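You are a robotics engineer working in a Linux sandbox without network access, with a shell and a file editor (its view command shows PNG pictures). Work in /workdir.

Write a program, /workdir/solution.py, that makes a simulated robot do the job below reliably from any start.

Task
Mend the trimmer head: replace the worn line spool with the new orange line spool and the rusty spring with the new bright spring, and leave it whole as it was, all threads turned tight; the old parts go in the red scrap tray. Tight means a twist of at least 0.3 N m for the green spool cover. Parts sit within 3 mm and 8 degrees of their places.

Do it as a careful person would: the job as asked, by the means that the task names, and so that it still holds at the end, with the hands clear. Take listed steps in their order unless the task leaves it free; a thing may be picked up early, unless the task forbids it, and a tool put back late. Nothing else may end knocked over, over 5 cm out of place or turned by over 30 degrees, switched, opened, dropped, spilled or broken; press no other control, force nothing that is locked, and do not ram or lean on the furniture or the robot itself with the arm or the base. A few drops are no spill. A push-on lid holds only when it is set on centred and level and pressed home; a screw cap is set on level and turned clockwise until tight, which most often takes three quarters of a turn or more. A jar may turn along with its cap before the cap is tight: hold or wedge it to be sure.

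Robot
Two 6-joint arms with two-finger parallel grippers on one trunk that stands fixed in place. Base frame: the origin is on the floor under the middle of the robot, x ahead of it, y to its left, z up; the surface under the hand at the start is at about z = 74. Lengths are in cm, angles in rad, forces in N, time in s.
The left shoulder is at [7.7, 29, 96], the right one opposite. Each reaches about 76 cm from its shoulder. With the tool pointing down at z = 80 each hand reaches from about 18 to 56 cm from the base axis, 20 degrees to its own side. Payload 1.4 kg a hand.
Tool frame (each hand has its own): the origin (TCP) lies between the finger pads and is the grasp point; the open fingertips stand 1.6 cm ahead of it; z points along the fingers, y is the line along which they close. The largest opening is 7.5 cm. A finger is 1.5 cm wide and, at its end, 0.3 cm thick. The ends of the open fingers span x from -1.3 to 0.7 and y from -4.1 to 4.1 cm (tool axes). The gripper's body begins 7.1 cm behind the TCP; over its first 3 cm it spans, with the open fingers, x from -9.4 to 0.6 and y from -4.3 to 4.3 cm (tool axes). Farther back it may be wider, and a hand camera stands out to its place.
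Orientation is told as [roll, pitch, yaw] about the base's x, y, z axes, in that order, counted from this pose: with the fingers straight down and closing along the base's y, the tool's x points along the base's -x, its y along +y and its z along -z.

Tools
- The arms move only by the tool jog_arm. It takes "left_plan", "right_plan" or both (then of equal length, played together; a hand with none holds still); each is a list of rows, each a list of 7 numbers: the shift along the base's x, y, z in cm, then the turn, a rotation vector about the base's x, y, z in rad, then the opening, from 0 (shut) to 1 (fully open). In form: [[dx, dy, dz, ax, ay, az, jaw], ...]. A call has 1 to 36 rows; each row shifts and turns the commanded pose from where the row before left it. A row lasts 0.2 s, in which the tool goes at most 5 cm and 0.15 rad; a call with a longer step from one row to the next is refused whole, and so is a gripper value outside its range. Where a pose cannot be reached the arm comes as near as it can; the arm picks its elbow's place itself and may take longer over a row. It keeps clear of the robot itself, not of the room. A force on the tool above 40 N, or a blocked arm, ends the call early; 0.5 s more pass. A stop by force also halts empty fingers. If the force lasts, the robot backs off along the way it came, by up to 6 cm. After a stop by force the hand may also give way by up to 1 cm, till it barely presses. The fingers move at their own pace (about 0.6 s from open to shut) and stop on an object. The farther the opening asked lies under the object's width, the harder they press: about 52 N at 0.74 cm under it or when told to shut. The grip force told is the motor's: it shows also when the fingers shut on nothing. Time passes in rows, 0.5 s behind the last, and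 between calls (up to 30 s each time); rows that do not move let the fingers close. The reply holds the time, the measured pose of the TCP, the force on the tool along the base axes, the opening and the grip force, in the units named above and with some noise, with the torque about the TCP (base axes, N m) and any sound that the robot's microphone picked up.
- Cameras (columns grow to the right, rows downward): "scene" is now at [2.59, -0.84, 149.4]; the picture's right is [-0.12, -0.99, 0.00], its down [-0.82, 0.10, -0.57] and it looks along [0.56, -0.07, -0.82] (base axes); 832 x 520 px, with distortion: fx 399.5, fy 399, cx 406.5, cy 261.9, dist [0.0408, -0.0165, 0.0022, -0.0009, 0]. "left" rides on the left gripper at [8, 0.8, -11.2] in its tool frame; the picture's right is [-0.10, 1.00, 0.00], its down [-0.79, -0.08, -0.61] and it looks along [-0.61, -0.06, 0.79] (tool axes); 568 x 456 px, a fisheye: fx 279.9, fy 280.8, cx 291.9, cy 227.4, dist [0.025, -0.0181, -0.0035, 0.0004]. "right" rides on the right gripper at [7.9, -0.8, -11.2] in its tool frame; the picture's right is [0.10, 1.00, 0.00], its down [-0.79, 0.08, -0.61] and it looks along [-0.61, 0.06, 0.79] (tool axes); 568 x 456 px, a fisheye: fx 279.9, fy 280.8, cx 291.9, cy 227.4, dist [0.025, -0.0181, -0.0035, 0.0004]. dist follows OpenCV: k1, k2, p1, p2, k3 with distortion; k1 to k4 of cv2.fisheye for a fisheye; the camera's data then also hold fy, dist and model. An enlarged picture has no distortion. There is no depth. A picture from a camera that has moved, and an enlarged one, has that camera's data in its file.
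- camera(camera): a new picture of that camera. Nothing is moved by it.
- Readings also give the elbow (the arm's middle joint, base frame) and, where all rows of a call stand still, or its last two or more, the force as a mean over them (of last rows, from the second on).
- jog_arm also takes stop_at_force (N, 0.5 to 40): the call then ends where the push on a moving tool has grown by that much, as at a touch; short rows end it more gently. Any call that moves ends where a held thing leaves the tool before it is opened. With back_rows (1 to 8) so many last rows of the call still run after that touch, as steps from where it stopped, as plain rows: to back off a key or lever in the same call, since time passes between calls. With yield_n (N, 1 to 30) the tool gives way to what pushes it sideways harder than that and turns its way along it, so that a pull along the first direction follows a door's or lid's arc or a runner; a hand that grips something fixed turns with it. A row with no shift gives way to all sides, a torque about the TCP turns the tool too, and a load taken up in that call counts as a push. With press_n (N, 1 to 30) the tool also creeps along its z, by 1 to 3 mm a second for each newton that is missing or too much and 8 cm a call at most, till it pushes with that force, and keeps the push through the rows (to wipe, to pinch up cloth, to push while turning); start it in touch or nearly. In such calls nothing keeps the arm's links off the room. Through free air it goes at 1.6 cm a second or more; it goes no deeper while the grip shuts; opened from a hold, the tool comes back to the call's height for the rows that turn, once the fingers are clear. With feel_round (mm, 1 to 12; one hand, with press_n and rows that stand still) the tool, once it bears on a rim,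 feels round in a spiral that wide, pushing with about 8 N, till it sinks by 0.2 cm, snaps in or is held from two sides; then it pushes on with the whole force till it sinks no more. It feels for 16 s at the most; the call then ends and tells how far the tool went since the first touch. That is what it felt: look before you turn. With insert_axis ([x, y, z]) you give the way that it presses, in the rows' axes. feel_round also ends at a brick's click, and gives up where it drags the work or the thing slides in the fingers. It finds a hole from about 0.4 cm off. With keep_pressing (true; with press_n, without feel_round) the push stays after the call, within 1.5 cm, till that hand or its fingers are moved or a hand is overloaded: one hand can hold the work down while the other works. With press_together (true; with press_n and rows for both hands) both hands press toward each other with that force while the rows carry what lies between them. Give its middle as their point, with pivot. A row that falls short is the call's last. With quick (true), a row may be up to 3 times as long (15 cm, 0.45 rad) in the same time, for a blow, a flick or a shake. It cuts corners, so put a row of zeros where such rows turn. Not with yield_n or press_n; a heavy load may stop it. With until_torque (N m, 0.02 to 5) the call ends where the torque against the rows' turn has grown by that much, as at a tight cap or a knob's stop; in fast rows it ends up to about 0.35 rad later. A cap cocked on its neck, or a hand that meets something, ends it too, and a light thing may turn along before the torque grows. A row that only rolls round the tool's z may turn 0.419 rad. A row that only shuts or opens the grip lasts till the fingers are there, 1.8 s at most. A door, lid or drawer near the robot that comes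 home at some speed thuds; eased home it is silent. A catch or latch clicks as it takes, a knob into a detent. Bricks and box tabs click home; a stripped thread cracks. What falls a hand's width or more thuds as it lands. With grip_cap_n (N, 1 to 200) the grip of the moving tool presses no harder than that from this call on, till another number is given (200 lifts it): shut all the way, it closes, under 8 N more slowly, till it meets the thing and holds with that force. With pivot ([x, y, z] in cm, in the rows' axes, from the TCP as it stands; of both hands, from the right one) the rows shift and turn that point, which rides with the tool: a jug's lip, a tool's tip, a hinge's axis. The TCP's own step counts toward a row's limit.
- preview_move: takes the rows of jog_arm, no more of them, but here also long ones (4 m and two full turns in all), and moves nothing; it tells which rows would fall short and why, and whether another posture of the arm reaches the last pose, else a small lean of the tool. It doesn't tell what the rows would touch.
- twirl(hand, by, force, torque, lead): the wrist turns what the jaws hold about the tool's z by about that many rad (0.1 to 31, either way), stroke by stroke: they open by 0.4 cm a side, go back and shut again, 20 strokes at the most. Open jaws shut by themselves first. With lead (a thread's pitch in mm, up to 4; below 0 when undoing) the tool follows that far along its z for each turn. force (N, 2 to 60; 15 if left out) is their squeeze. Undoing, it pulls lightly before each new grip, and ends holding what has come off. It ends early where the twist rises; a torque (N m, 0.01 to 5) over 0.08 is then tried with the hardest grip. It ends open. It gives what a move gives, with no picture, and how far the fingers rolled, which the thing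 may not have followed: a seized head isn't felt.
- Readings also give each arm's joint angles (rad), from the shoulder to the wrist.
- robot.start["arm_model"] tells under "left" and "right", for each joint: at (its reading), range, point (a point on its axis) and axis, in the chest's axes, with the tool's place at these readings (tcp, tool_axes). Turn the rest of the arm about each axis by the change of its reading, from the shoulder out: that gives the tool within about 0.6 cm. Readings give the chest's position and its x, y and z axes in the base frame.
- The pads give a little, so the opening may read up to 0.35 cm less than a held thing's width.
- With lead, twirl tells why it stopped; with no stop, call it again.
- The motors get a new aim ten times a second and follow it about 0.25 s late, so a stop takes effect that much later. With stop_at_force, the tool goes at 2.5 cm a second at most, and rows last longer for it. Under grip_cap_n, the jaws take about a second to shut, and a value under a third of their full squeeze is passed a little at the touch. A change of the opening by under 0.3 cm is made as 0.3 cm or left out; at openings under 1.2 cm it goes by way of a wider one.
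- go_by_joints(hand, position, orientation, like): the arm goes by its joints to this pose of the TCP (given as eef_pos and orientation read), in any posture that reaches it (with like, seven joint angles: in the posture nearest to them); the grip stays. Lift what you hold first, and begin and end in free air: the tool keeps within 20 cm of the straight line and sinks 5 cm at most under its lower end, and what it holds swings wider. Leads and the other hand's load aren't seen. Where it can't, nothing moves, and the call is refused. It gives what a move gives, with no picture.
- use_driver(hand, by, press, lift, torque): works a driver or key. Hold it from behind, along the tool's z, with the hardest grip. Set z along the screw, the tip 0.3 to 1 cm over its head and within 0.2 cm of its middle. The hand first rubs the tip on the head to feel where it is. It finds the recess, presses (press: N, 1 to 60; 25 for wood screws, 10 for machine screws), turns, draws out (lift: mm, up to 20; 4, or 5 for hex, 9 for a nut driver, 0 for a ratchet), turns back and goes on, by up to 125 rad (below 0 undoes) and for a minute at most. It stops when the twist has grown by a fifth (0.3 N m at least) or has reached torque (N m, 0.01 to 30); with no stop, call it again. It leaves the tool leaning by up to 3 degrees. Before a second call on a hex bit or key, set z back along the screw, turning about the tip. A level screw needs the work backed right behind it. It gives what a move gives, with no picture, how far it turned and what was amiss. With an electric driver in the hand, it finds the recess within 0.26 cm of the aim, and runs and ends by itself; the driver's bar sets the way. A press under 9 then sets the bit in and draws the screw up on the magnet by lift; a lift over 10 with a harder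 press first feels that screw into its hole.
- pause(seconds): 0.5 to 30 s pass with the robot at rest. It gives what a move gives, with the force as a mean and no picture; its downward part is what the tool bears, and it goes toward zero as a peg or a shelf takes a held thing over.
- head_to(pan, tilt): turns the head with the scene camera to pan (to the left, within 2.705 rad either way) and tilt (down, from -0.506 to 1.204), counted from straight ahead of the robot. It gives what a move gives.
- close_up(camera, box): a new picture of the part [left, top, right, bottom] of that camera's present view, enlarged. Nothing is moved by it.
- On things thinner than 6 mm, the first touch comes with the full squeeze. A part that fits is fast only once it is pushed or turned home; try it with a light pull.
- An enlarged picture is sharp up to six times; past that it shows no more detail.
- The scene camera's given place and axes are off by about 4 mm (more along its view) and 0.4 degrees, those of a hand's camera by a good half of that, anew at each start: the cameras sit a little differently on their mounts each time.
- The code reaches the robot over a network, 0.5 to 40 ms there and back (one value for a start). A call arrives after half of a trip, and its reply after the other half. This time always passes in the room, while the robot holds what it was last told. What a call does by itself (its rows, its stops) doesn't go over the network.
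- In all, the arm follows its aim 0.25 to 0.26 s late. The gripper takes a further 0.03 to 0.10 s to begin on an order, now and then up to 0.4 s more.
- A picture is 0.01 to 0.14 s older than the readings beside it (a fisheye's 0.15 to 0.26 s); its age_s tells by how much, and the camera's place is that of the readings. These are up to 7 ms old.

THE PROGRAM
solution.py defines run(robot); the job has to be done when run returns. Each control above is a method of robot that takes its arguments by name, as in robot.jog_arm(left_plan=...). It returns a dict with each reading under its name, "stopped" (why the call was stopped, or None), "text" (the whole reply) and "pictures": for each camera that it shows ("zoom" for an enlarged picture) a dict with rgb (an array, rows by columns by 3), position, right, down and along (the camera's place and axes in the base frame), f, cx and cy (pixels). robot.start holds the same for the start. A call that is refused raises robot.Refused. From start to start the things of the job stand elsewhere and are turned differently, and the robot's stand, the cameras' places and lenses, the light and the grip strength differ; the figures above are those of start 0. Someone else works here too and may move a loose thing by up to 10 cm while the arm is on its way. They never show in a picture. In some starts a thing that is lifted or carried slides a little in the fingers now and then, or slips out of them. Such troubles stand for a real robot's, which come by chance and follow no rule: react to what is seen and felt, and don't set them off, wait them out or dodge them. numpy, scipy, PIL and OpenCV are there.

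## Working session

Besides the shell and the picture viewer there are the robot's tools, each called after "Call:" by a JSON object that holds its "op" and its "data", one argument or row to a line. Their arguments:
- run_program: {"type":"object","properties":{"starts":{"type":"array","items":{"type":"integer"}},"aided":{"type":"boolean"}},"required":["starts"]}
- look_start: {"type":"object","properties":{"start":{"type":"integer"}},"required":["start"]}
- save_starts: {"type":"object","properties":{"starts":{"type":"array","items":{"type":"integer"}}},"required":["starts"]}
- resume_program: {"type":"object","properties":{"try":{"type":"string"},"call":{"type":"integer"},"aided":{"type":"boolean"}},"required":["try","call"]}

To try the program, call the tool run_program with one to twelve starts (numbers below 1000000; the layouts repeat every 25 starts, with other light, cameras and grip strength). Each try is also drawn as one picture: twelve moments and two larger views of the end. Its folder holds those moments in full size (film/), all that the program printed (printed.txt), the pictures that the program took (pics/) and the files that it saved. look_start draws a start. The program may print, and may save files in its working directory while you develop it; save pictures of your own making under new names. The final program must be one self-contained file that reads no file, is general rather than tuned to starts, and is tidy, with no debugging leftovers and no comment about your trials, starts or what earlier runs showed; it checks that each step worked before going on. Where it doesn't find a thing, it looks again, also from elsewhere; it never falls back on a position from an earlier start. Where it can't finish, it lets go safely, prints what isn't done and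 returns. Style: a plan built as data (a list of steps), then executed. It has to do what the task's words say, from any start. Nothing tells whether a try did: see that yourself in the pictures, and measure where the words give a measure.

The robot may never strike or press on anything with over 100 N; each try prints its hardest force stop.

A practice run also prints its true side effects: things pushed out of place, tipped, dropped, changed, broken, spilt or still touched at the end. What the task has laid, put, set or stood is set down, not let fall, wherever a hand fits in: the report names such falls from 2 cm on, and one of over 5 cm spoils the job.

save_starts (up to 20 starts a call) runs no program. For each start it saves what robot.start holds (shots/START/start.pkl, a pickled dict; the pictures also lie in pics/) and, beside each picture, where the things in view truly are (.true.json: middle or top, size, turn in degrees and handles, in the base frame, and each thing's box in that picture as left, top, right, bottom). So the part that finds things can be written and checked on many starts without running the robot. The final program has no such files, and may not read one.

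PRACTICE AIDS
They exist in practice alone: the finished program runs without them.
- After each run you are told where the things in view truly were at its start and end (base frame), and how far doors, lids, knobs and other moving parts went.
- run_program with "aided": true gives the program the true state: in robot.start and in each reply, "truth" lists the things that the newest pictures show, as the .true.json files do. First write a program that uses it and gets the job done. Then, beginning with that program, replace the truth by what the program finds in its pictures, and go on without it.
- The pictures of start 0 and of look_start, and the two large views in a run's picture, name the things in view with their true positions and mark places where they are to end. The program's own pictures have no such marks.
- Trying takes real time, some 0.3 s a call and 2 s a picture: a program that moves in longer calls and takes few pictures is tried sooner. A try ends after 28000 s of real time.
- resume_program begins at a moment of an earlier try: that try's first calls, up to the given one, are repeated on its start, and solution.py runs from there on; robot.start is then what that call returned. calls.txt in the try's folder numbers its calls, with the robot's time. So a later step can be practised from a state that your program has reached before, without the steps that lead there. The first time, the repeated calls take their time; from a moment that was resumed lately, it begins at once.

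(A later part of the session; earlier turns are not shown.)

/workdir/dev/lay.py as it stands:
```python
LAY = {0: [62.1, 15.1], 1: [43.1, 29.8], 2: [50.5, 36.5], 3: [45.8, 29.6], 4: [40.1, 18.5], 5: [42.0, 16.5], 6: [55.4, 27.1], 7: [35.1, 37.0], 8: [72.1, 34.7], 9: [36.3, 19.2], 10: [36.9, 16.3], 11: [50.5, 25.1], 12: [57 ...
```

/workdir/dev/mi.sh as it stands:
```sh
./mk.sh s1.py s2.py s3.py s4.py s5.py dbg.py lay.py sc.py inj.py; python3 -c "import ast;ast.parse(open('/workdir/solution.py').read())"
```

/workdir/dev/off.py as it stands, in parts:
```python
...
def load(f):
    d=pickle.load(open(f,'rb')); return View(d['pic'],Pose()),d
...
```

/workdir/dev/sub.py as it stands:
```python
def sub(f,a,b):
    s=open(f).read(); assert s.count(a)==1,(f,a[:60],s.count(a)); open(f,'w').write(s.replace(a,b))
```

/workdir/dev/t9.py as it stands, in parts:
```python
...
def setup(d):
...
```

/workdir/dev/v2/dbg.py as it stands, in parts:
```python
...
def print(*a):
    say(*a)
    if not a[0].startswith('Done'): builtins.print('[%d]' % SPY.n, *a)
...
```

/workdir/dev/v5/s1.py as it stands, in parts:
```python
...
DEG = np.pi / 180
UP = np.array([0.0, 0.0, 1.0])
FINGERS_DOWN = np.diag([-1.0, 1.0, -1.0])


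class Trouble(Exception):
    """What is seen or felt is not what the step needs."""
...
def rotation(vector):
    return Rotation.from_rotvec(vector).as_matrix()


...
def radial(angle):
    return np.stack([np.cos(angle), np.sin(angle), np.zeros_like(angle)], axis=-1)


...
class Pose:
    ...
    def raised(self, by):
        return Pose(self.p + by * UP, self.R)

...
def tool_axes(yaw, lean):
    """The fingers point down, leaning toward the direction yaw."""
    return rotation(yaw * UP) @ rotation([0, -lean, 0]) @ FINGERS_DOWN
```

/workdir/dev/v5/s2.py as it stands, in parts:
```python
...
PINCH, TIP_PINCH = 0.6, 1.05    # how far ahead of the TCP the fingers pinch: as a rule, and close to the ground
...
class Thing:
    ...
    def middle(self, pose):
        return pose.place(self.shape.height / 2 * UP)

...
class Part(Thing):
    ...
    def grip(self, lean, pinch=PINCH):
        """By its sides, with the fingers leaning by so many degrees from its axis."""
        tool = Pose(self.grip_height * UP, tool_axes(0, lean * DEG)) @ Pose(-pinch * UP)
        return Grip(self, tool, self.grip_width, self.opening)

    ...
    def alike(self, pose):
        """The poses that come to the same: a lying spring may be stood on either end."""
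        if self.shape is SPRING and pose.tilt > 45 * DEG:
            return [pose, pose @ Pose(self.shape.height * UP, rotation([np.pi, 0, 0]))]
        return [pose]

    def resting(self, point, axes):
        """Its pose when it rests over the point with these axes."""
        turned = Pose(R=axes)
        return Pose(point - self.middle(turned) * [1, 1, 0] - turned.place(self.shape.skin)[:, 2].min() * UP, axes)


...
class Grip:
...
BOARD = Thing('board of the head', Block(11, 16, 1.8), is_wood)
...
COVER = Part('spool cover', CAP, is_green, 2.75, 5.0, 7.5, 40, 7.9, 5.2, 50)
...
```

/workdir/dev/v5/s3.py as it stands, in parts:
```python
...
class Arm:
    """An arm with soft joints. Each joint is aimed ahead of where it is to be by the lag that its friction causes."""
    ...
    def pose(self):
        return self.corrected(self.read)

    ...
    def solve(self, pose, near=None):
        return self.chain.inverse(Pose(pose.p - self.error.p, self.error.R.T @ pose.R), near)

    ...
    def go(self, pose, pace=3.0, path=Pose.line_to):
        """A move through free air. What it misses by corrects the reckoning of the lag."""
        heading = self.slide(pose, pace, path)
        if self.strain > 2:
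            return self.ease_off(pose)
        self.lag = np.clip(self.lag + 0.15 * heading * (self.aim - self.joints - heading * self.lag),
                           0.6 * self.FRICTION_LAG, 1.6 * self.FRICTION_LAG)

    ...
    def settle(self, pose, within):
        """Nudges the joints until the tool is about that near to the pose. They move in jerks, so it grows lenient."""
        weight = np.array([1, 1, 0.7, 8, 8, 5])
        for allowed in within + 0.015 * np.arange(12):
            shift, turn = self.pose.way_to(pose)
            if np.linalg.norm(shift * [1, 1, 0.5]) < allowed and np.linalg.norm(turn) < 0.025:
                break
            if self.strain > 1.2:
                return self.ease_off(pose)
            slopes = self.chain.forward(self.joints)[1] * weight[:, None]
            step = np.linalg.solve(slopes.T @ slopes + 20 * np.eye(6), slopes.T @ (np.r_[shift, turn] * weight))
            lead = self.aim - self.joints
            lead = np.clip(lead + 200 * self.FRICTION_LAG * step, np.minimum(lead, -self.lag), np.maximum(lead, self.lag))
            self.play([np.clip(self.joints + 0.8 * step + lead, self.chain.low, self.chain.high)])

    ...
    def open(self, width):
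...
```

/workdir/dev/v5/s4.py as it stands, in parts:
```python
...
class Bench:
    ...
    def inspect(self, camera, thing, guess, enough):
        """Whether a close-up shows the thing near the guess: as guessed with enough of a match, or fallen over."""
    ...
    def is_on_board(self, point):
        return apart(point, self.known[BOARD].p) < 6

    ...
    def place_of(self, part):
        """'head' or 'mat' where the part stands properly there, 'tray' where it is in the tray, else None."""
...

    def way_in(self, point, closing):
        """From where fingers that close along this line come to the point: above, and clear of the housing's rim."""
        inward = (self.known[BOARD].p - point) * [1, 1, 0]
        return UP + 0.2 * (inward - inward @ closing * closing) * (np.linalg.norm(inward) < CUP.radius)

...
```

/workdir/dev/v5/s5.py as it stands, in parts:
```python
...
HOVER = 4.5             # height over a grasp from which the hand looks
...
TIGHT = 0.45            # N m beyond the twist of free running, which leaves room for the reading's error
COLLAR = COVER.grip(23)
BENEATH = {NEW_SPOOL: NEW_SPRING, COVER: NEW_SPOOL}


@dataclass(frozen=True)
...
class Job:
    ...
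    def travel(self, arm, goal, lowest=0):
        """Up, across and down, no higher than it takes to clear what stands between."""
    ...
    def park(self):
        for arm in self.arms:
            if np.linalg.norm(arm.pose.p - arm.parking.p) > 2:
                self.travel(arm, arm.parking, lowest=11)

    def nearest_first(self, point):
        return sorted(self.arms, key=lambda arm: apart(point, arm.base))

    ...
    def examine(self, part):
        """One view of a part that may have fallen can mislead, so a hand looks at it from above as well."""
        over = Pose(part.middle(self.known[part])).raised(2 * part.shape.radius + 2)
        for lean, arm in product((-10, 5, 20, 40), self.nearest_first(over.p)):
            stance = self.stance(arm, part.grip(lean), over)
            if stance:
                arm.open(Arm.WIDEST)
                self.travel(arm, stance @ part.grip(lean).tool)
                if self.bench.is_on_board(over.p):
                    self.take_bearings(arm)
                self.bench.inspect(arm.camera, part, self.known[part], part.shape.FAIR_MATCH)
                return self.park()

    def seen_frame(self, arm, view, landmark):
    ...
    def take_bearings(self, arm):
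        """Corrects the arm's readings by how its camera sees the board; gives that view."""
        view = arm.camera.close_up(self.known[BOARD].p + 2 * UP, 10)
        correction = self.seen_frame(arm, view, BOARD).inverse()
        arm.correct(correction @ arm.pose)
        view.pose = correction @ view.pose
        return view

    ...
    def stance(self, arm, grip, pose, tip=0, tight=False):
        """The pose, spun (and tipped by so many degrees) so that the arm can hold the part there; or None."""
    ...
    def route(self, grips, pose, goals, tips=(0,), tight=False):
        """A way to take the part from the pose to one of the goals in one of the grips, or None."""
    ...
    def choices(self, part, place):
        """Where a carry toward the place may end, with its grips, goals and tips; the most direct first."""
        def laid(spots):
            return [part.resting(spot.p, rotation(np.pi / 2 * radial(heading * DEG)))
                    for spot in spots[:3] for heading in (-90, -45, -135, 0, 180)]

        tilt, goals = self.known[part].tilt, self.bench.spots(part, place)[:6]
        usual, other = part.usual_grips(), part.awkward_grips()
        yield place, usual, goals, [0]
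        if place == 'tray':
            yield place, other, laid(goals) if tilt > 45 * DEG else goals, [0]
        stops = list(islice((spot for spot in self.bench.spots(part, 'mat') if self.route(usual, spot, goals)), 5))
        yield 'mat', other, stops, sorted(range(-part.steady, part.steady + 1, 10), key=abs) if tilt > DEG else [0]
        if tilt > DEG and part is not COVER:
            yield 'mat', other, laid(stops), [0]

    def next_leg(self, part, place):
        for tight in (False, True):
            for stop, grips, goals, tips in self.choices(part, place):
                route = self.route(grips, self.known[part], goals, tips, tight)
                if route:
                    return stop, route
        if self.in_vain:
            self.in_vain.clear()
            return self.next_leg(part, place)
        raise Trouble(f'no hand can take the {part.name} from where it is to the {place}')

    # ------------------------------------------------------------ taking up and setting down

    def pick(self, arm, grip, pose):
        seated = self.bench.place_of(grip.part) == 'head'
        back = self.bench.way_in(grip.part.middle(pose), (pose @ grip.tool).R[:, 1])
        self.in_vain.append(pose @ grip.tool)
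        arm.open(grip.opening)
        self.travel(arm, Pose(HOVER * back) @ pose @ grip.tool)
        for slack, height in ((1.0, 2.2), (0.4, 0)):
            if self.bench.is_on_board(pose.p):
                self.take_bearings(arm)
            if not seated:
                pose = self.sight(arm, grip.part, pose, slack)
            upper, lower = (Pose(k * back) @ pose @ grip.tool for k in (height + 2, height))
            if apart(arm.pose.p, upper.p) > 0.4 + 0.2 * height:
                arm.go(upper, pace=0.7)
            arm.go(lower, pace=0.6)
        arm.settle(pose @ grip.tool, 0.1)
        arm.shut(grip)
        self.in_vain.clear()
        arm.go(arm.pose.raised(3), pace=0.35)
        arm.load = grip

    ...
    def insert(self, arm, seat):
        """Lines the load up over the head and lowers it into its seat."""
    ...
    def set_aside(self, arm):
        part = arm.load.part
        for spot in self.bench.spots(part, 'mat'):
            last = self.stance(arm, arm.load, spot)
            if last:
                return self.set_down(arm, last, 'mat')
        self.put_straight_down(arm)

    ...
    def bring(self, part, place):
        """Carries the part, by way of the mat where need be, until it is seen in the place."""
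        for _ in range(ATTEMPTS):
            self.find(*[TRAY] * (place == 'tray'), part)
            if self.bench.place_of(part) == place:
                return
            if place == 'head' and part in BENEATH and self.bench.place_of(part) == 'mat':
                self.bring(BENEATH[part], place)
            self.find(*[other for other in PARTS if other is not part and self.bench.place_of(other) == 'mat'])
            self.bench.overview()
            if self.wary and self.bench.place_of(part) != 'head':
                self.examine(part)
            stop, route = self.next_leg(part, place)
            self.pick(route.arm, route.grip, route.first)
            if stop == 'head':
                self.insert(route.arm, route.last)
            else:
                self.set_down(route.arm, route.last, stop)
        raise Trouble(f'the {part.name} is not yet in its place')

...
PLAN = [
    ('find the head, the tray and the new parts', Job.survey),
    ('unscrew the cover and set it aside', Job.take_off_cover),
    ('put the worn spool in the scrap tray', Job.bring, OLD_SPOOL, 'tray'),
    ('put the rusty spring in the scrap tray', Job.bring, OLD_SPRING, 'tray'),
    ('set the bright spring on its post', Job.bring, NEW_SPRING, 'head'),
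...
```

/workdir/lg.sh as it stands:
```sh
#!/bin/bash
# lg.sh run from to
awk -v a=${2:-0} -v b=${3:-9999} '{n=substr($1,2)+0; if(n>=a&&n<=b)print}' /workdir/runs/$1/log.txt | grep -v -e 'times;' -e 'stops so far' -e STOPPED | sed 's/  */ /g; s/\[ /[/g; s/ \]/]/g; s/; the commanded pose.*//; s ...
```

```bash
cd /workdir/dev; cat > /tmp/e.py <<'EOF'
from sub import sub
sub('s3.py', 'if self.strain > 2:', 'if self.strain > 2.4:')
sub('s3.py', 'if self.strain > 1.2:', 'if self.strain > 1.6:')
sub('s5.py', '''COLLAR = COVER.grip(23)
''', '''COLLAR = COVER.grip(23)
BY_THE_RIM = [Grip(COVER, Pose([0, side * 4.25, 0.5], UPSIDE_DOWN @ tool_axes(0, lean * DEG)) @ Pose(-TIP_PINCH * UP), 0.35, 3)
              for lean in (20, 30, 10, 40, 0) for side in (-1, 1)]
''')
sub('s1.py', '''FINGERS_DOWN = np.diag([-1.0, 1.0, -1.0])
''', '''FINGERS_DOWN = np.diag([-1.0, 1.0, -1.0])
UPSIDE_DOWN = np.diag([1.0, -1.0, -1.0])
''')
sub('s2.py', 'rotation([np.pi, 0, 0]))]', 'UPSIDE_DOWN)]')
sub('s5.py', '''        if tilt > DEG and part is not COVER:
            yield 'mat', other, laid(stops), [0]
''', '''        if tilt > DEG and part is not COVER:
            yield 'mat', other, laid(stops), [0]
        elif tilt > 90 * DEG:
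            between = [Pose([36, 0, self.bench.table + 20], rotation([side * np.pi / 2, 0, 0])) for side in (-1, 1)]
            yield 'other hand', BY_THE_RIM, between, [0]
''')
sub('s5.py', '''    def pick(self, arm, grip, pose):
        seated = self.bench.place_of(grip.part) == 'head'
        back = self.bench.way_in(grip.part.middle(pose), (pose @ grip.tool).R[:, 1])
''', '''    def grasp(self, arm, grip, pose, back):
        """Comes to the part from the direction back, looking twice on the way, and shuts the fingers on it."""
        seated = self.bench.place_of(grip.part) == 'head'
''')
sub('s5.py', '''        self.in_vain.clear()
        arm.go(arm.pose.raised(3), pace=0.35)
        arm.load = grip
''', '''        self.in_vain.clear()

    def pick(self, arm, grip, pose):
        self.grasp(arm, grip, pose, self.bench.way_in(grip.part.middle(pose), (pose @ grip.tool).R[:, 1]))
        arm.go(arm.pose.raised(3), pace=0.35)
        arm.load = grip

    def hand_over(self, giver, pose):
        """Rights the upturned cover: it is held out to the other hand, which sets it down by its collar."""
        taker, axis = next(arm for arm in self.arms if arm is not giver), pose.R[:, 2]
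        self.travel(giver, pose @ giver.load.tool)
        self.known[COVER], stance = pose, self.stance(taker, COLLAR, pose)
        if not stance:
            raise Trouble('the hands cannot meet')
        self.grasp(taker, COLLAR, stance, 1.5 * axis)
        taker.load = COLLAR
        giver.open(giver.load.opening)
        giver.go(Pose(-HOVER * axis) @ giver.pose, pace=0.8)
        self.travel(giver, giver.parking)
        self.set_aside(taker)
''')
sub('s5.py', '''                self.insert(route.arm, route.last)
''', '''                self.insert(route.arm, route.last)
            elif stop == 'other hand':
                self.hand_over(route.arm, route.last)
''')
EOF
PYTHONPATH=. python3 /tmp/e.py; cat t20.py; python3 - <<'EOF'
import pickle
st=pickle.load(open('/workdir/shots/0/start.pkl','rb')); print(st['arm_model']['left']['range'])
EOF
```

```text
exec(open('t9.py').read())
for d in ('start1','start14','start4'):
  d=glob.glob('/workdir/runs/01[89]_'+d)[0]
  for lying in (0,1):
    o=[]
    for a in range(0,360,60):
        job=setup(d); b=job.bench; t=time.time()
        b.known[COVER]=b.spots(COVER,'mat')[0]; b.known[OLD_SPOOL]=b.spots(OLD_SPOOL,'tray')[0]
        b.known[OLD_SPRING]=OLD_SPRING.resting(b.seat_of(OLD_SPRING).p+(2.45 if lying else 2.6)*radial(a*DEG),rotation(lying*np.pi/2*radial(a*DEG)))
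        o.append(plan(job,OLD_SPRING,'tray')+' %.0fs'%(time.time()-t))
    print(d[-7:],lying,' | '.join(o),flush=True)
[[-2.58309, 3.01942], [-1.53589, 2.05949], [0.0, 0.0], [0.03491, 3.05433], [-1.53589, 1.53589], [0.03491, 3.10669], [-2.05949, 2.05949]]
```

```bash
cd /workdir/dev; cat t9.py | head -24; cat > t33.py <<'EOF'
exec(open('t9.py').read())
for d in ('start1','start14'):
  d=glob.glob('/workdir/runs/01[89]_'+d)[0]
  for a in range(0,360,45):
        job=setup(d); b=job.bench; t=time.time()
        p=b.known[BOARD].p+13.5*radial(a*DEG)
        b.known[COVER]=COVER.resting(p,UPSIDE_DOWN@rotation([0.02,0.01,0]))
        try:
            stop,r=job.next_leg(COVER,'mat')
            taker=[x for x in job.arms if x is not r.arm][0]; b.known[COVER]=r.last
            s=job.stance(taker,COLLAR,r.last)
            print(d[-7:],p[:2].round(),stop,r.arm.name,r.grip.tool.p.round(1),r.arm.solve(r.first@r.grip.tool)[0].round(1),r.last.R[:,2].round(),r.arm.solve(r.last@r.grip.tool)[0].round(1),s and taker.solve(s@COLLAR.tool)[0].round(1),'%.0fs'%(time.time()-t),flush=True)
        except Trouble as e: print(d[-7:],p[:2].round(),e)
EOF
timeout 500 python3 t33.py
```

```text
exec(open('off.py').read())
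class Fake:
    def __init__(s,d): s.d=d; s.start=pickle.load(open('/workdir/shots/%s/start.pkl'%d.split('start')[1],'rb')); s.n=0
    def head_to(s,**k): pass
    def preview_move(s,**k): s.n+=1; return {'text':''}
    def pause(s,**k): return s.start
    def camera(s,camera): return {'pictures':{'scene':load(s.d+'/full.pkl')[1]['pic']}}
def setup(d):
    job=Job(Fake(d)); b=job.bench; v=b.overview(); b.map_worktop()
    T={t['name']:np.array(t.get('centre',[0,0,0])) for t in load(d+'/full.pkl')[1]['truth']}
    B=T['green spool cover']*[1,1,0]+[0,0,74]
    truth={BOARD:B+[0,0,.9],TRAY:B+[3.5,-38,1.5],COVER:T['green spool cover'],NEW_SPOOL:T['orange line spool'],NEW_SPRING:T['bright spring']}
    for th,c in truth.items():
        b.known[th]=Pose(c-th.shape.height/2*UP)
        if th is BOARD: b.map_clutter(v)
    for p in (OLD_SPOOL,OLD_SPRING): b.known[p]=b.seat_of(p)
    return job
def lean(R): return '%d'%round(np.degrees(np.arctan2(R[0, 2], -R[2, 2]))) if abs(R[2, 1]) < 0.7 else 'E'
def plan(job,part,place):
    o=[];b=job.bench
    for k in range(4):
        try: stop,r=job.next_leg(part,place)
        except Trouble as e: o.append('FAIL'); b.known[part]=b.spots(part,place)[0]; break
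        o.append(r.arm.name[0]+lean(r.grip.tool.R)+('T' if r.grip.opening<r.grip.width+1.1 else '')+('@%d,%d'%tuple(r.last.p[:2]) if stop!='head' else '')+('/%d'%round(r.last.tilt/DEG) if r.last.tilt>.01 else ''))
_start1 [64.  3.] no hand can take the spool cover from where it is to the mat
_start1 [61. 13.] other hand left [-0.4  4.2 -0.5] [ 0.3  1.2  0.7  1.1  1.3 -1.2] [ 0. -1.  0.] [ 0.4  0.4  2.5 -1.3  0.8  1.6] [ 0.3  0.4  2.6 -1.3  0.7  1.7] 1s
_start1 [51. 16.] other hand left [-0.4 -4.2 -0.5] [0.2 0.8 1.6 0.4 1.6 0. ] [ 0. -1.  0.] [ 0.4  0.6  2.6 -1.3  0.8  1.9] [ 0.3  0.4  2.6 -1.3  0.7  1.7] 1s
_start1 [41. 13.] other hand left [-0.4 -4.2 -0.5] [ 0.4  0.6  2.   0.3  1.6 -0.1] [ 0. -1.  0.] [ 0.4  0.6  2.6 -1.3  0.8  1.9] [ 0.3  0.4  2.6 -1.3  0.7  1.7] 1s
_start1 [38.  3.] other hand left [-0.4 -4.2 -0.5] [ 0.6  0.6  1.8  0.3  1.6 -0.1] [ 0. -1.  0.] [ 0.4  0.6  2.6 -1.3  0.8  1.9] [ 0.3  0.4  2.6 -1.3  0.7  1.7] 1s
_start1 [41. -7.] other hand left [-0.4 -4.2 -0.5] [ 0.7  0.9  1.3  0.6  1.6 -0. ] [ 0. -1.  0.] [ 0.4  0.6  2.6 -1.3  0.8  1.9] [ 0.3  0.4  2.6 -1.3  0.7  1.7] 1s
_start1 [ 51. -10.] other hand right [-0.4 -4.2 -0.5] [0.5 0.9 1.4 0.5 1.6 0.2] [0. 1. 0.] [ 0.4  0.4  2.5 -1.3  0.8  1.6] [ 0.3  0.4  2.6 -1.3  0.7  1.7] 1s
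_start1 [61. -7.] other hand right [-0.5 -4.2 -0.4] [ 0.4  1.1  1.   0.6  1.2 -0.6] [0. 1. 0.] [ 0.5  0.3  2.6 -1.4  1.   1.6] [ 0.3  0.4  2.6 -1.3  0.7  1.7] 1s
start14 [ 64. -17.] other hand right [-0.5 -4.2 -0.4] [ 0.2  1.1  1.   0.6  1.3 -0.5] [0. 1. 0.] [ 0.5  0.3  2.6 -1.4  1.   1.6] [ 0.3  0.4  2.6 -1.3  0.7  1.7] 1s
start14 [61. -7.] other hand right [-0.5 -4.2 -0.4] [0.5 1.1 0.9 0.5 1.6 0.1] [0. 1. 0.] [ 0.5  0.3  2.6 -1.4  1.   1.6] [ 0.3  0.4  2.6 -1.3  0.7  1.7] 1s
start14 [51. -4.] other hand right [-0.4 -4.2 -0.5] [0.6 1.  1.2 0.6 1.6 0. ] [0. 1. 0.] [ 0.4  0.4  2.5 -1.3  0.8  1.6] [ 0.3  0.4  2.6 -1.3  0.7  1.7] 1s
start14 [41. -7.] other hand right [-0.4 -4.2 -0.5] [0.7 0.6 1.9 0.3 1.6 0.1] [0. 1. 0.] [ 0.4  0.4  2.5 -1.3  0.8  1.6] [ 0.3  0.4  2.6 -1.3  0.7  1.7] 1s
start14 [ 38. -17.] other hand right [-0.4 -4.2 -0.5] [0.5 0.4 2.2 0.2 1.6 0.2] [0. 1. 0.] [ 0.4  0.4  2.5 -1.3  0.8  1.6] [ 0.3  0.4  2.6 -1.3  0.7  1.7] 1s
start14 [ 41. -27.] other hand right [-0.4 -4.2 -0.5] [0.2 0.4 2.1 0.2 1.6 0.2] [0. 1. 0.] [ 0.4  0.4  2.5 -1.3  0.8  1.6] [ 0.3  0.4  2.6 -1.3  0.7  1.7] 1s
start14 [ 51. -30.] other hand right [-0.4 -4.2 -0.5] [0.1 0.7 1.7 0.4 1.6 0. ] [0. 1. 0.] [ 0.4  0.4  2.5 -1.3  0.8  1.6] [ 0.3  0.4  2.6 -1.3  0.7  1.7] 1s
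start14 [ 61. -27.] other hand right [-0.4 -4.2 -0.5] [0.1 1.1 0.9 0.7 1.6 0.1] [0. 1. 0.] [ 0.4  0.4  2.5 -1.3  0.8  1.6] [ 0.3  0.4  2.6 -1.3  0.7  1.7] 1s
```

```bash
cd /workdir/dev; cat > sc.py <<'EOF'
SCENS = {
 1: [('lifted', COVER, [-0.7, 0, 0], 0, 0)],
 4: [('lifted', COVER, [0, -1.2, 0], 0, 0)],
 5: [('lifted', COVER, [0, 0.5, 0], 0, 0)],
 6: [('lifted', COVER, [0, 1.2, 0], 0, 0)],
 13: [('lifted', COVER, [-2, 0, 0.5], 0, 0)],
 14: [('lifted', COVER, [-0.4, 0, 0], 0, 0)],
 2: [('lifted', COVER, [-3.5, 0, 0.5], 0, 0)],
 3: [('lifted', COVER, [1.5, 0, 0], 0, 0)],
}
del PLAN[2:]
EOF
./mi.sh
```

```text
(no output)
```

Call:
{"op": "run_program", "data": {
  "starts": [1,2,3,4,5,6,13,14],
  "aided": true
}}

```text
start 1: the program ran to its end; ended at 383 s after 252 calls; force stops 0; side effects: none; picture: runs/037_start1/film.png
truly, at the start (base frame, cm): bright spring middle [45.1, 21.1, 75.4], turned -151.0 degrees; orange line spool middle [43.1, 29.8, 76.9], turned -113.0 degrees; green spool cover middle [51.0, 3.0, 80.2], turned -90.0 degrees; worn line spool middle [51.0, 3.0, 80.1], turned -90.0 degrees; trimmer scrap top [54.5, -35.0, 74.4], turned -90.0 degrees
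truly, at the end (base frame, cm): bright spring middle [45.1, 21.1, 75.4], turned -151.0 degrees; orange line spool middle [43.1, 29.8, 76.9], turned -113.0 degrees; green spool cover middle [49.9, 3.7, 82.4], turned 19.0 degrees; worn line spool middle [50.9, 3.1, 80.1], turned -90.0 degrees; trimmer scrap top [54.5, -35.0, 74.4], turned -90.0 degrees; red scrap tray middle [54.5, -35.0, 75.5], turned -90.0 degrees
[158] Trouble in "unscrew the cover and set it aside": injected drop
[176] Trouble in "unscrew the cover and set it aside": the left hand does not see the board of the head where it was
[191] Trouble in "unscrew the cover and set it aside": the left hand does not see the board of the head where it was
[207] Trouble in "unscrew the cover and set it aside": the left hand does not see the board of the head where it was
[221] Trouble in "unscrew the cover and set it aside": the left hand does not see the board of the head where it was
[235] Trouble in "unscrew the cover and set it aside": the left hand does not see the board of the head where it was
[244] Not done: unscrew the cover and set it aside
[244] real 375s, cpu 14s, pics 52

start 2: the program ran to its end; ended at 511 s after 339 calls; force stops 3, the hardest at 40 N; side effects: none; picture: runs/037_start2/film.png
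truly, at the start (base frame, cm): bright spring middle [44.1, 13.5, 75.4], turned 8.0 degrees; orange line spool middle [50.5, 36.5, 76.9], turned -77.0 degrees; green spool cover middle [51.0, 3.0, 80.2], turned -90.0 degrees; worn line spool middle [51.0, 3.0, 80.1], turned -90.0 degrees; trimmer scrap top [54.5, -35.0, 74.4], turned -90.0 degrees
truly, at the end (base frame, cm): bright spring middle [44.1, 13.5, 75.4], turned 8.0 degrees; orange line spool middle [50.5, 36.5, 76.9], turned -77.0 degrees; green spool cover middle [53.5, 5.4, 80.4], turned -8.0 degrees; worn line spool middle [51.0, 2.9, 80.1], turned -89.0 degrees; trimmer scrap top [54.5, -35.0, 74.4], turned -90.0 degrees
[162] Trouble in "unscrew the cover and set it aside": injected drop
[188] Trouble in "unscrew the cover and set it aside": the left hand does not see the board of the head where it was
[213] Trouble in "unscrew the cover and set it aside": the left hand does not see the spool cover where it was
[249] Trouble in "unscrew the cover and set it aside": something holds the left hand back
[290] Trouble in "unscrew the cover and set it aside": the left arm's move ended early: stopped in row 7 (left hand): the force on the tool passed its limit at 40 N (the readings are from after the stop); the commanded pose is now the measured one
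[293] Trouble in "unscrew the cover and set it aside": the left arm's move ended early: stopped in row 6 (left hand): the force on the tool passed its limit at 40 N (the readings are from after the stop); the commanded pose is now the measured one
[315] Not done: unscrew the cover and set it aside
[315] real 503s, cpu 24s, pics 63

start 3: the program ran to its end; ended at 328 s after 205 calls; force stops 0; side effects: none; picture: runs/037_start3/film.png
truly, at the start (base frame, cm): bright spring middle [51.3, 22.0, 75.4], turned 81.0 degrees; orange line spool middle [45.8, 29.6, 76.9], turned -85.0 degrees; green spool cover middle [51.0, 3.0, 80.2], turned -90.0 degrees; worn line spool middle [51.0, 3.0, 80.1], turned -90.0 degrees; trimmer scrap top [54.5, -35.0, 74.4], turned -90.0 degrees
truly, at the end (base frame, cm): bright spring middle [51.3, 22.0, 75.4], turned 81.0 degrees; orange line spool middle [45.8, 29.6, 76.9], turned -85.0 degrees; green spool cover middle [36.3, 3.8, 75.6], turned -7.0 degrees; worn line spool middle [50.8, 3.0, 80.1], turned -90.0 degrees; trimmer scrap top [54.5, -35.0, 74.4], turned -90.0 degrees
[151] Trouble in "unscrew the cover and set it aside": injected drop
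[198] real 329s, cpu 6s, pics 28

start 4: the program ran to its end; ended at 322 s after 214 calls; force stops 0; side effects: none; picture: runs/037_start4/film.png
truly, at the start (base frame, cm): bright spring middle [50.2, 47.2, 75.4], turned 24.0 degrees; orange line spool middle [40.1, 18.5, 76.9], turned -143.0 degrees; green spool cover middle [51.0, 13.0, 80.2], turned -90.0 degrees; worn line spool middle [51.0, 13.0, 80.1], turned -90.0 degrees; trimmer scrap top [54.5, -25.0, 74.4], turned -90.0 degrees; red scrap tray middle [54.5, -25.0, 75.5], turned -90.0 degrees
truly, at the end (base frame, cm): bright spring middle [50.2, 47.2, 75.4], turned 24.0 degrees; orange line spool middle [40.1, 18.5, 76.9], turned -143.0 degrees; green spool cover middle [48.9, 8.2, 80.4], turned -75.0 degrees; worn line spool middle [50.9, 13.0, 80.1], turned -90.0 degrees; trimmer scrap top [54.5, -25.0, 74.4], turned -90.0 degrees
[127] Trouble in "unscrew the cover and set it aside": injected drop
[145] Trouble in "unscrew the cover and set it aside": the place is out of view of the left camera
[158] Trouble in "unscrew the cover and set it aside": the place is out of view of the left camera
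[171] Trouble in "unscrew the cover and set it aside": the place is out of view of the left camera
[184] Trouble in "unscrew the cover and set it aside": the place is out of view of the left camera
[197] Trouble in "unscrew the cover and set it aside": the place is out of view of the left camera
[206] Not done: unscrew the cover and set it aside
[206] real 311s, cpu 12s, pics 45

start 5: the program ran to its end; ended at 380 s after 251 calls; force stops 0; side effects: none; picture: runs/037_start5/film.png
truly, at the start (base frame, cm): orange line spool middle [42.0, 16.5, 76.9], turned 169.0 degrees; green spool cover middle [51.0, 3.0, 80.2], turned -90.0 degrees; worn line spool middle [51.0, 3.0, 80.1], turned -90.0 degrees; trimmer scrap top [54.5, -35.0, 74.4], turned -90.0 degrees
truly, at the end (base frame, cm): bright spring middle [63.3, 28.4, 75.4], turned 150.0 degrees; orange line spool middle [42.0, 16.5, 76.9], turned 169.0 degrees; green spool cover middle [50.3, 3.2, 82.6], turned 24.0 degrees; worn line spool middle [50.9, 3.0, 80.1], turned -89.0 degrees; trimmer scrap top [54.5, -35.0, 74.4], turned -90.0 degrees
[166] Trouble in "unscrew the cover and set it aside": injected drop
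[182] Trouble in "unscrew the cover and set it aside": the place is out of view of the left camera
[195] Trouble in "unscrew the cover and set it aside": the place is out of view of the left camera
[208] Trouble in "unscrew the cover and set it aside": the place is out of view of the left camera
[221] Trouble in "unscrew the cover and set it aside": the place is out of view of the left camera
[234] Trouble in "unscrew the cover and set it aside": the place is out of view of the left camera
[243] Not done: unscrew the cover and set it aside
[243] real 367s, cpu 12s, pics 47

start 6: the program ran to its end; ended at 398 s after 241 calls; force stops 0; side effects: none; picture: runs/037_start6/film.png
truly, at the start (base frame, cm): bright spring middle [54.5, 13.4, 75.4], turned -54.0 degrees; orange line spool middle [55.4, 27.1, 76.9], turned -1.0 degrees; green spool cover middle [51.0, -7.0, 80.2], turned -90.0 degrees; worn line spool middle [51.0, -7.0, 80.1], turned -90.0 degrees; trimmer scrap top [54.5, -45.0, 74.4], turned -90.0 degrees
truly, at the end (base frame, cm): bright spring middle [54.5, 13.4, 75.4], turned -54.0 degrees; orange line spool middle [55.4, 27.1, 76.9], turned -1.0 degrees; green spool cover middle [31.7, -8.4, 75.6], turned -127.0 degrees; worn line spool middle [50.9, -7.1, 80.1], turned -89.0 degrees; trimmer scrap top [54.5, -45.0, 74.4], turned -90.0 degrees; red scrap tray middle [54.5, -45.0, 75.5], turned -90.0 degrees
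[147] Trouble in "unscrew the cover and set it aside": injected drop
[223] real 402s, cpu 13s, pics 37

start 13: the program ran to its end; ended at 378 s after 234 calls; force stops 0; side effects: none; picture: runs/037_start13/film.png
truly, at the start (base frame, cm): bright spring middle [40.9, -4.3, 75.4], turned -93.0 degrees; orange line spool middle [62.7, 23.4, 76.9], turned 7.0 degrees; green spool cover middle [51.0, -12.0, 80.2], turned -90.0 degrees; worn line spool middle [51.0, -12.0, 80.1], turned -90.0 degrees; trimmer scrap top [54.5, -50.0, 74.4], turned -90.0 degrees; red scrap tray middle [54.5, -50.0, 75.5], turned -90.0 degrees; leaflet middle [73.1, -13.8, 87.3], turned -97.0 degrees
truly, at the end (base frame, cm): bright spring middle [40.9, -4.3, 75.4], turned -93.0 degrees; orange line spool middle [62.7, 23.4, 76.9], turned 7.0 degrees; green spool cover middle [34.9, -7.8, 75.6], turned 122.0 degrees; worn line spool middle [50.9, -12.1, 80.1], turned -91.0 degrees; trimmer scrap top [54.5, -50.0, 74.4], turned -90.0 degrees; red scrap tray middle [54.5, -50.0, 75.5], turned -90.0 degrees
[148] Trouble in "unscrew the cover and set it aside": injected drop
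[216] real 401s, cpu 14s, pics 38

start 14: the program ran to its end; ended at 333 s after 202 calls; force stops 0; side effects: none; picture: runs/037_start14/film.png
truly, at the start (base frame, cm): bright spring middle [36.0, 5.4, 75.4], turned -64.0 degrees; orange line spool middle [55.1, 3.8, 76.9], turned -108.0 degrees; green spool cover middle [51.0, -17.0, 80.2], turned -90.0 degrees; worn line spool middle [51.0, -17.0, 80.1], turned -90.0 degrees; trimmer scrap top [54.5, -55.0, 74.4], turned -90.0 degrees; red scrap tray middle [54.5, -55.0, 75.5], turned -90.0 degrees
truly, at the end (base frame, cm): bright spring middle [36.0, 5.4, 75.4], turned -64.0 degrees; orange line spool middle [55.1, 3.8, 76.9], turned -108.0 degrees; green spool cover middle [36.8, -11.5, 75.6], turned 59.0 degrees; worn line spool middle [50.9, -17.1, 80.1], turned -90.0 degrees; trimmer scrap top [54.5, -55.0, 74.4], turned -90.0 degrees; red scrap tray middle [54.5, -55.0, 75.5], turned -90.0 degrees
[139] Trouble in "unscrew the cover and set it aside": injected drop
[196] real 340s, cpu 17s, pics 36
```

```bash
cd /workdir; for s in 6 13 14 3; do echo == $s; grep -a -A400 INJECTED runs/037_start$s/log.txt | grep -a -e INJ -e LEG -e 'SEEN spool' -e grip -e hold -e release -e 'settle' | sed 's/  */ /g; s/\[ /[/g; s/ \]/]/g' | cut -c1-165; done; for s in 1 4 5; do echo == $s; grep -a -A400 INJECTED runs/037_start$s/log.txt | grep -a -e INJ -e 'SEEN spool' | head -2 | sed 's/  */ /g' | cut -c1-150; done
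```

```text
== 6
[147 256s] INJECTED spool cover [0, 1.2, 0] 0 0 
[159 271s] SEEN spool cover [40.92 -0.15 75.32] 178 
[160 271s] SEEN spool cover [40.74 -0.13 75.67] 179 
[168 290s] SEEN spool cover [40.74 -0.33 75.66] 180 
[170 300s] LEG spool cover other hand right lean 160.0 open 3 [40.74 -0.33 77.26] 180 [36. 0. 93.71] 90 z [0.25 0.23 -0.94] [0.34 0.94 0.]
[182 320s] settle [-0.26 -0.11 -0.2] 0.6 -> [0.01 -0.04 -0.07] 0.2 in 3
[183 321s] grip [37.39 3.18 77.67] 0.25 ([40.5, -0.7, 75.6], 96.0, 179)
[202 355s] settle [0.01 0.19 -0.15] 0.4 -> [0.1 0.09 -0.04] 0.2 in 3
[203 357s] grip [35.07 3.43 94.38] 5.02 ([36.3, 1.3, 94.0], -4.0, 89)
[211 376s] hold [-0.51 -0.06 3.56] lean 24.4 5.02
[214 379s] settle [-0.07 -0.1 -0.03] 0.4 -> [-0.07 -0.1 -0.03] 0.4 in 0
[215 382s] release [31.23 -9.26 75.63] ([31.7, -8.4, 75.8], -127.0, 3) w 5.02
[223 398s] SEEN spool cover [31.94 -7.78 75.31] 0 ([31.7, -8.4, 75.6], -127.0, 0)
== 13
[148 250s] INJECTED spool cover [-2, 0, 0.5] 0 0 ([39.9, -17.5, 75.6], -169.0, 180)
[159 263s] SEEN spool cover [40.61 -17.76 75.85] 178 ([39.9, -17.5, 75.6], -169.0, 180)
[160 263s] SEEN spool cover [40.48 -17.7 76.12] 179 ([39.9, -17.5, 75.6], -169.0, 180)
[167 279s] SEEN spool cover [40.61 -18.69 76.05] 180 ([39.9, -17.5, 75.6], -169.0, 180)
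[168 286s] LEG spool cover other hand right lean 160.0 open 3 [40.61 -18.69 77.65] 180 [36. 0. 93.78] 90 z [0.31 0.14 -0.94] [0.34 0.94 0.]
[178 303s] settle [-0.3 -0.2 -0.24] 0.9 -> [-0.08 0.01 -0.2] 0.1 in 2
[179 305s] grip [38.49 -14.08 77.25] 0.31 ([39.7, -17.1, 75.7], -172.0, 179)
[196 338s] settle [0.04 0.02 -0.22] 0.6 -> [0.02 -0.04 -0.11] 0.4 in 1
[197 340s] grip [32.08 3.45 95.42] 5.09 ([33.5, 1.6, 94.6], 177.0, 92)
[205 358s] hold [-0.17 -0.04 3.19] lean 23.0 5.09
[208 362s] settle [0.02 -0.02 0.12] 0.2 -> [0.02 -0.02 0.12] 0.2 in 0
[209 364s] release [34.24 -9.33 76.31] ([34.9, -7.8, 75.6], 122.0, 0) w 5.08
[216 378s] SEEN spool cover [35.75 -8.09 75.38] 0 ([34.9, -7.8, 75.6], 122.0, 0)
== 14
[139 250s] INJECTED spool cover [-0.4, 0, 0] 0 0 ([49.7, -17.4, 82.4], 50.0, 33)
[148 263s] SEEN spool cover [49.69 -17.45 83.42] 33 ([49.7, -17.4, 82.4], 50.0, 33)
[149 263s] SEEN spool cover [49.63 -17.41 83.51] 33 ([49.7, -17.4, 82.4], 50.0, 33)
[159 275s] SEEN spool cover [50.15 -17.62 82.85] 33 ([49.7, -17.4, 82.4], 50.0, 33)
[160 280s] LEG spool cover mat right lean 20.0 open 7.5 [50.98 -17.41 81.5] 33 [37. -12. 74.34] 0 z [0.77 0.2 -0.61] [0.3 0.17 -0.94]
[175 298s] settle [-0.24 0.07 -0.41] 0.6 -> [-0.02 0.01 -0.17] 0.1 in 2
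[176 300s] grip [48.95 -17.91 84.03] 5.12 ([49.7, -17.5, 82.4], 49.0, 33)
[182 312s] hold [-0.32 0.15 3.19] lean 20.2 5.12
[187 317s] settle [-0.45 -0.16 -0.28] 0.9 -> [0.11 -0.01 -0.02] 0.2 in 2
[188 320s] release [37.07 -11.81 76.51] ([36.8, -11.5, 75.6], 59.0, 0) w 5.12
[196 333s] SEEN spool cover [37.19 -11.78 75.94] 0 ([36.8, -11.5, 75.6], 59.0, 0)
== 3
[151 250s] INJECTED spool cover [1.5, 0, 0] 0 0 ([51.0, 3.0, 80.8], -21.0, 0)
[160 263s] SEEN spool cover [51.45 3.08 80.26] 0 ([51.0, 3.0, 80.8], -21.0, 0)
[174 284s] settle [-0.15 0.02 0.31] 0.2 -> [-0.05 -0.03 0.19] 0.2 in 3
[175 286s] grip [51.89 3.21 82.26] 5.04 ([51.0, 3.0, 80.8], -21.0, 0)
[185 307s] hold [0.7 0.42 3.54] lean 18.5 5.04
[190 312s] settle [-0.33 0.2 -0.45] 0.8 -> [0.07 0.02 -0.03] 0.2 in 2
[191 314s] release [36.63 3.07 75.09] ([36.3, 3.8, 75.6], -7.0, 0) w 5.01
[198 328s] SEEN spool cover [36.67 3.74 75.06] 0 ([36.3, 3.8, 75.6], -7.0, 0)
== 1
[158 268s] INJECTED spool cover [-0.7, 0, 0] 0 0 ([49.9, 3.7, 82.4], 19.0, 31)
[167 280s] SEEN spool cover [49.77 3.62 82.25] 30 ([49.9, 3.7, 82.4], 19.0, 31)
== 4
[127 215s] INJECTED spool cover [0, -1.2, 0] 0 0 ([48.9, 8.2, 80.4], -75.0, 58)
[137 228s] SEEN spool cover [49.1 8.1 80.14] 58 ([48.9, 8.2, 80.4], -75.0, 58)
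== 5
[166 273s] INJECTED spool cover [0, 0.5, 0] 0 0 ([50.3, 3.2, 82.6], 24.0, 22)
[175 285s] SEEN spool cover [50.46 3.42 82.81] 20 ([50.3, 3.2, 82.6], 24.0, 22)
```

```bash
cd /workdir; ./lg.sh 037_start2 160 315 | grep -v 'fit#.* S ' | grep -v 'spool cover m0.[0-3]' | grep -v -e 'SEEN orange' -e 'SEEN bright' -e EXTRA | cut -c1-150 | head -50
```

```text
[162 269s] INJECTED spool cover [-3.5, 0, 0.5] 0 0 ([47.6, 2.9, 80.4], -21.0, 60)
[162 269s] Trouble in "unscrew the cover and set it aside": injected drop
[164 270s] twists 0.06 0.11 0.12 0.14 [46.44 3.14 90.43] ([47.6, 2.9, 80.4], -21.0, 60)
[172 282s] SEEN spool cover [48.56 3.52 78.57] 171 ([47.6, 2.9, 80.4], -21.0, 60)
[173 282s] SEEN spool cover [48.39 3.51 78.82] 171 ([47.6, 2.9, 80.4], -21.0, 60)
[180 294s] fit#28 H board m0.86 [50.51 3.04 74.54] d [-0.47 -0.52 0.17] ax [0.4 0.5] 
[182 295s] fit#29 H spool cover m0.41 [49. 3.54 78.79] d [0.68 0.05 -0.02] ax [5.4 2.9] ([47.6, 2.9, 80.4], -21.0, 60)
[182 295s] fit#29 H spool cover m0.47 [48.89 3.47 80.17] d [0.48 -0.18 1.35] ax [0.7 5.2] ([47.6, 2.9, 80.4], -21.0, 60)
[182 295s] fit#29 H spool cover m0.61 [49.05 3.85 80.16] d [0.53 -0.11 1.41] ax [4.8 16.3] ([47.6, 2.9, 80.4], -21.0, 60)
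[182 295s] fit#29 H spool cover m0.63 [49.07 3.76 80.14] d [0.55 -0.81 1.22] ax [4.7 13.6] ([47.6, 2.9, 80.4], -21.0, 60)
[182 295s] fit#29 H spool cover m0.63 [49.05 3.76 80.21] d [1.1 -0.47 1.29] ax [5.3 13.7] ([47.6, 2.9, 80.4], -21.0, 60)
[182 295s] fit#29 H spool cover m0.62 [49.04 3.86 80.22] d [1.09 0.24 1.32] ax [5.4 16.1] ([47.6, 2.9, 80.4], -21.0, 60)
[182 295s] fit#29 H spool cover m0.63 [49.03 3.9 80.18] d [0.51 0.58 1.29] ax [4.8 17.3] ([47.6, 2.9, 80.4], -21.0, 60)
[182 295s] fit#29 H spool cover m0.43 [48.61 3.78 79.95] d [-0.07 0.17 1.07] ax [-10.4 15.9] ([47.6, 2.9, 80.4], -21.0, 60)
[182 295s] fit#29 H spool cover m0.62 [49.06 3.83 80.11] d [-0.03 -0.46 1.2] ax [4.3 15.7] ([47.6, 2.9, 80.4], -21.0, 60)
[182 295s] fit#29 H spool cover m0.49 [48.72 3.97 80.9] d [1.2 0.42 1.5] ax [13.3 16.1] ([47.6, 2.9, 80.4], -21.0, 60)
[182 295s] fit#29 H spool cover m0.45 [48.78 3.95 80.79] d [0.88 0.96 1.4] ax [10.1 19.4] ([47.6, 2.9, 80.4], -21.0, 60)
[182 295s] fit#29 H spool cover m0.41 [48.99 4.3 79.75] d [0.61 1.25 0.49] ax [-0.3 30.6] ([47.6, 2.9, 80.4], -21.0, 60)
[182 295s] fit#29 H spool cover m0.99 [47.48 3.52 80.] d [-0.3 1.09 1.29] ax [-49.6 -0.7] ([47.6, 2.9, 80.4], -21.0, 60)
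[182 295s] SEEN spool cover [47.48 3.52 80.] 60 ([47.6, 2.9, 80.4], -21.0, 60)
[183 302s] LEG spool cover mat left lean 20.0 open 7.5 [48.86 3.54 79.2] 60 [34. 3. 73.47] 0 z [0.9 -0.28 -0.32] [0.25 -0.24 -0.94]
[188 314s] fit#30 H board m0.11 [49.87 4.2 74.4] d [-1.07 0.64 0.04] ax [-2. 0.] 
[188 314s] Trouble in "unscrew the cover and set it aside": the left hand does not see the board head where it was
[195 326s] SEEN spool cover [47.43 2.24 80.31] 59 ([47.7, 1.7, 80.4], -30.0, 60)
[196 326s] SEEN spool cover [47.38 2.23 80.38] 59 ([47.7, 1.7, 80.4], -30.0, 60)
[203 337s] fit#36 H board m0.39 [50.7 3.61 75.04] d [-0.28 0.05 0.67] ax [0.1 0.3] 
[205 338s] fit#37 H spool cover m0.82 [47.59 2.36 80.02] d [0.21 0.14 -0.35] ax [-45.5 -19.4] ([47.7, 1.7, 80.4], -30.0, 60)
[205 338s] SEEN spool cover [47.59 2.36 80.02] 60 ([47.7, 1.7, 80.4], -30.0, 60)
[206 344s] LEG spool cover mat left lean 20.0 open 7.5 [48.86 2.9 79.22] 60 [34. 3. 73.47] 0 z [0.94 0.08 -0.33] [0.25 -0.24 -0.94]
[211 354s] fit#38 H board m0.36 [49.5 3.6 73.96] d [-1.5 0.01 -0.4] ax [1.7 2.] 
[213 356s] Trouble in "unscrew the cover and set it aside": the left hand does not see the spool cover where it was
[221 370s] SEEN spool cover [47.37 1.12 80.41] 63 ([47.7, 0.6, 80.4], -21.0, 63)
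[222 370s] SEEN spool cover [47.32 1.11 80.48] 63 ([47.7, 0.6, 80.4], -21.0, 63)
[229 379s] fit#45 H board m0.39 [52.61 3.72 74.87] d [1.67 0.2 0.5] ax [-2. -2.1] 
[231 380s] fit#46 H spool cover m0.97 [47.65 1.29 80.11] d [0.32 0.17 -0.39] ax [-31.3 -40.1] ([47.7, 0.6, 80.4], -21.0, 63)
[231 380s] SEEN spool cover [47.65 1.29 80.11] 63 ([47.7, 0.6, 80.4], -21.0, 63)
[232 386s] LEG spool cover mat left lean 20.0 open 7.5 [48.52 2.41 79.37] 63 [34. 3. 73.47] 0 z [0.78 0.45 -0.43] [0.25 -0.24 -0.94]
[237 396s] fit#47 H board m0.62 [49.84 3.24 73.05] d [-1.16 -0.33 -1.31] ax [1.6 1.4] 
[239 397s] fit#48 H spool cover m0.91 [47.57 1.19 79.98] d [-0.08 -0.1 -0.12] ax [-31.3 -40.2] ([47.7, 0.6, 80.4], -21.0, 63)
[242 401s] fit#49 H board m0.53 [50.83 2.93 74.32] d [-0.14 -0.63 -0.05] ax [0. 0.3] 
[244 402s] fit#50 H spool cover m0.80 [47.5 1.13 79.98] d [0.01 -0.07 0.11] ax [-34.5 -39.9] ([47.7, 0.5, 80.4], -27.0, 67)
[249 408s] Trouble in "unscrew the cover and set it aside": something holds the left hand back
[258 422s] SEEN spool cover [52.53 6.95 80.2] 58 ([52.7, 6.5, 80.4], -23.0, 58)
[259 422s] SEEN spool cover [52.5 6.94 80.24] 58 ([52.7, 6.5, 80.4], -23.0, 58)
[267 435s] fit#58 H board m0.39 [53.21 4.48 74.36] d [2.25 0.93 -0.01] ax [-1. -0.2] 
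[269 436s] fit#59 H spool cover m0.96 [52.13 7.59 81.4] d [-0.35 0.66 1.12] ax [21.2 42.3] ([52.7, 6.5, 80.4], -23.0, 58)
[269 436s] SEEN spool cover [52.13 7.59 81.4] 56 ([52.7, 6.5, 80.4], -23.0, 58)
[270 442s] LEG spool cover mat left lean 20.0 open 7.5 [51.53 6.4 80.5] 56 [34. 3. 73.47] 0 z [-0.04 -0.85 -0.53] [0.25 -0.24 -0.94]
[275 451s] fit#60 H board m0.48 [50.52 5.15 73.68] d [-0.43 1.67 -0.68] ax [-1.4 -4.3] 
[277 452s] fit#61 H spool cover m0.96 [52.73 7.14 79.94] d [0.56 -0.47 -1.4] ax [22.6 43.2] ([52.7, 6.5, 80.4], -23.0, 58)
```

```bash
cd /workdir/dev; cat > /tmp/e.py <<'EOF'
from sub import sub
sub('s5.py', '''        over = Pose(part.middle(self.known[part])).raised(2 * part.shape.radius + 2)
        for lean, arm in product((-10, 5, 20, 40), self.nearest_first(over.p)):
            stance = self.stance(arm, part.grip(lean), over)
            if stance:
                arm.open(Arm.WIDEST)
                self.travel(arm, stance @ part.grip(lean).tool)
                if self.bench.is_on_board(over.p):
                    self.take_bearings(arm)
                self.bench.inspect(arm.camera, part, self.known[part], part.shape.FAIR_MATCH)
                return self.park()
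''', '''        middle = Pose(part.middle(self.known[part]))
        for lean, arm in product((-10, 5, 20, 40), self.nearest_first(middle.p)):
            pointing = part.grip(lean, pinch=part.shape.radius + 5)
            stance = self.stance(arm, pointing, middle)
            if stance:
                arm.open(Arm.WIDEST)
                self.travel(arm, stance @ pointing.tool)
                with suppress(Trouble):
                    if self.bench.is_on_board(middle.p):
                        self.take_bearings(arm)
                    self.bench.inspect(arm.camera, part, self.known[part], part.shape.FAIR_MATCH)
                return self.park()
''')
sub('s5.py', '''            if self.bench.is_on_board(pose.p):
                self.take_bearings(arm)
            if not seated:
''', '''            if seated or self.bench.is_on_board(pose.p) and arm.pose.R[2, 2] < -0.6:
                self.take_bearings(arm)
            if not seated:
''')
sub('s5.py', '''        self.grasp(arm, grip, pose, self.bench.way_in(grip.part.middle(pose), (pose @ grip.tool).R[:, 1]))
        arm.go(arm.pose.raised(3), pace=0.35)
''', '''        back = self.bench.way_out(grip, pose)
        self.grasp(arm, grip, pose, back)
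        arm.go(Pose(3 * back) @ arm.pose, pace=0.35)
''')
sub('s4.py', '''    def way_in(self, point, closing):
        """From where fingers that close along this line come to the point: above, and clear of the housing's rim."""
        inward = (self.known[BOARD].p - point) * [1, 1, 0]
''', '''    def way_out(self, grip, pose):
        """The direction in which the part and the fingers on it pass clear of the head."""
        if grip.part is COVER:
            return pose.R[:, 2] * np.sign(pose.R[2, 2])
        inward, closing = (self.known[BOARD].p - grip.part.middle(pose)) * [1, 1, 0], (pose @ grip.tool).R[:, 1]
''')
EOF
PYTHONPATH=. python3 /tmp/e.py; cat > sc.py <<'EOF'
SCENS = {
 1: [('lifted', COVER, [-0.7, 0, 0], 0, 0)],
 4: [('lifted', COVER, [0, -1.2, 0], 0, 0)],
 5: [('lifted', COVER, [0, 0.5, 0], 0, 0)],
 6: [('lifted', COVER, [2, 0, 0], 0, 0)],
 13: [('lifted', COVER, [0, -2, 0.5], 0, 0)],
 14: [('lifted', COVER, [0, 3.5, 0.5], 0, 0)],
 2: [('lifted', COVER, [-3.5, 0, 0.5], 0, 0)],
 3: [('lifted', COVER, [-5, 0, 0.5], 0, 0)],
}
del PLAN[2:]
EOF
./mi.sh
```

```text
(no output)
```

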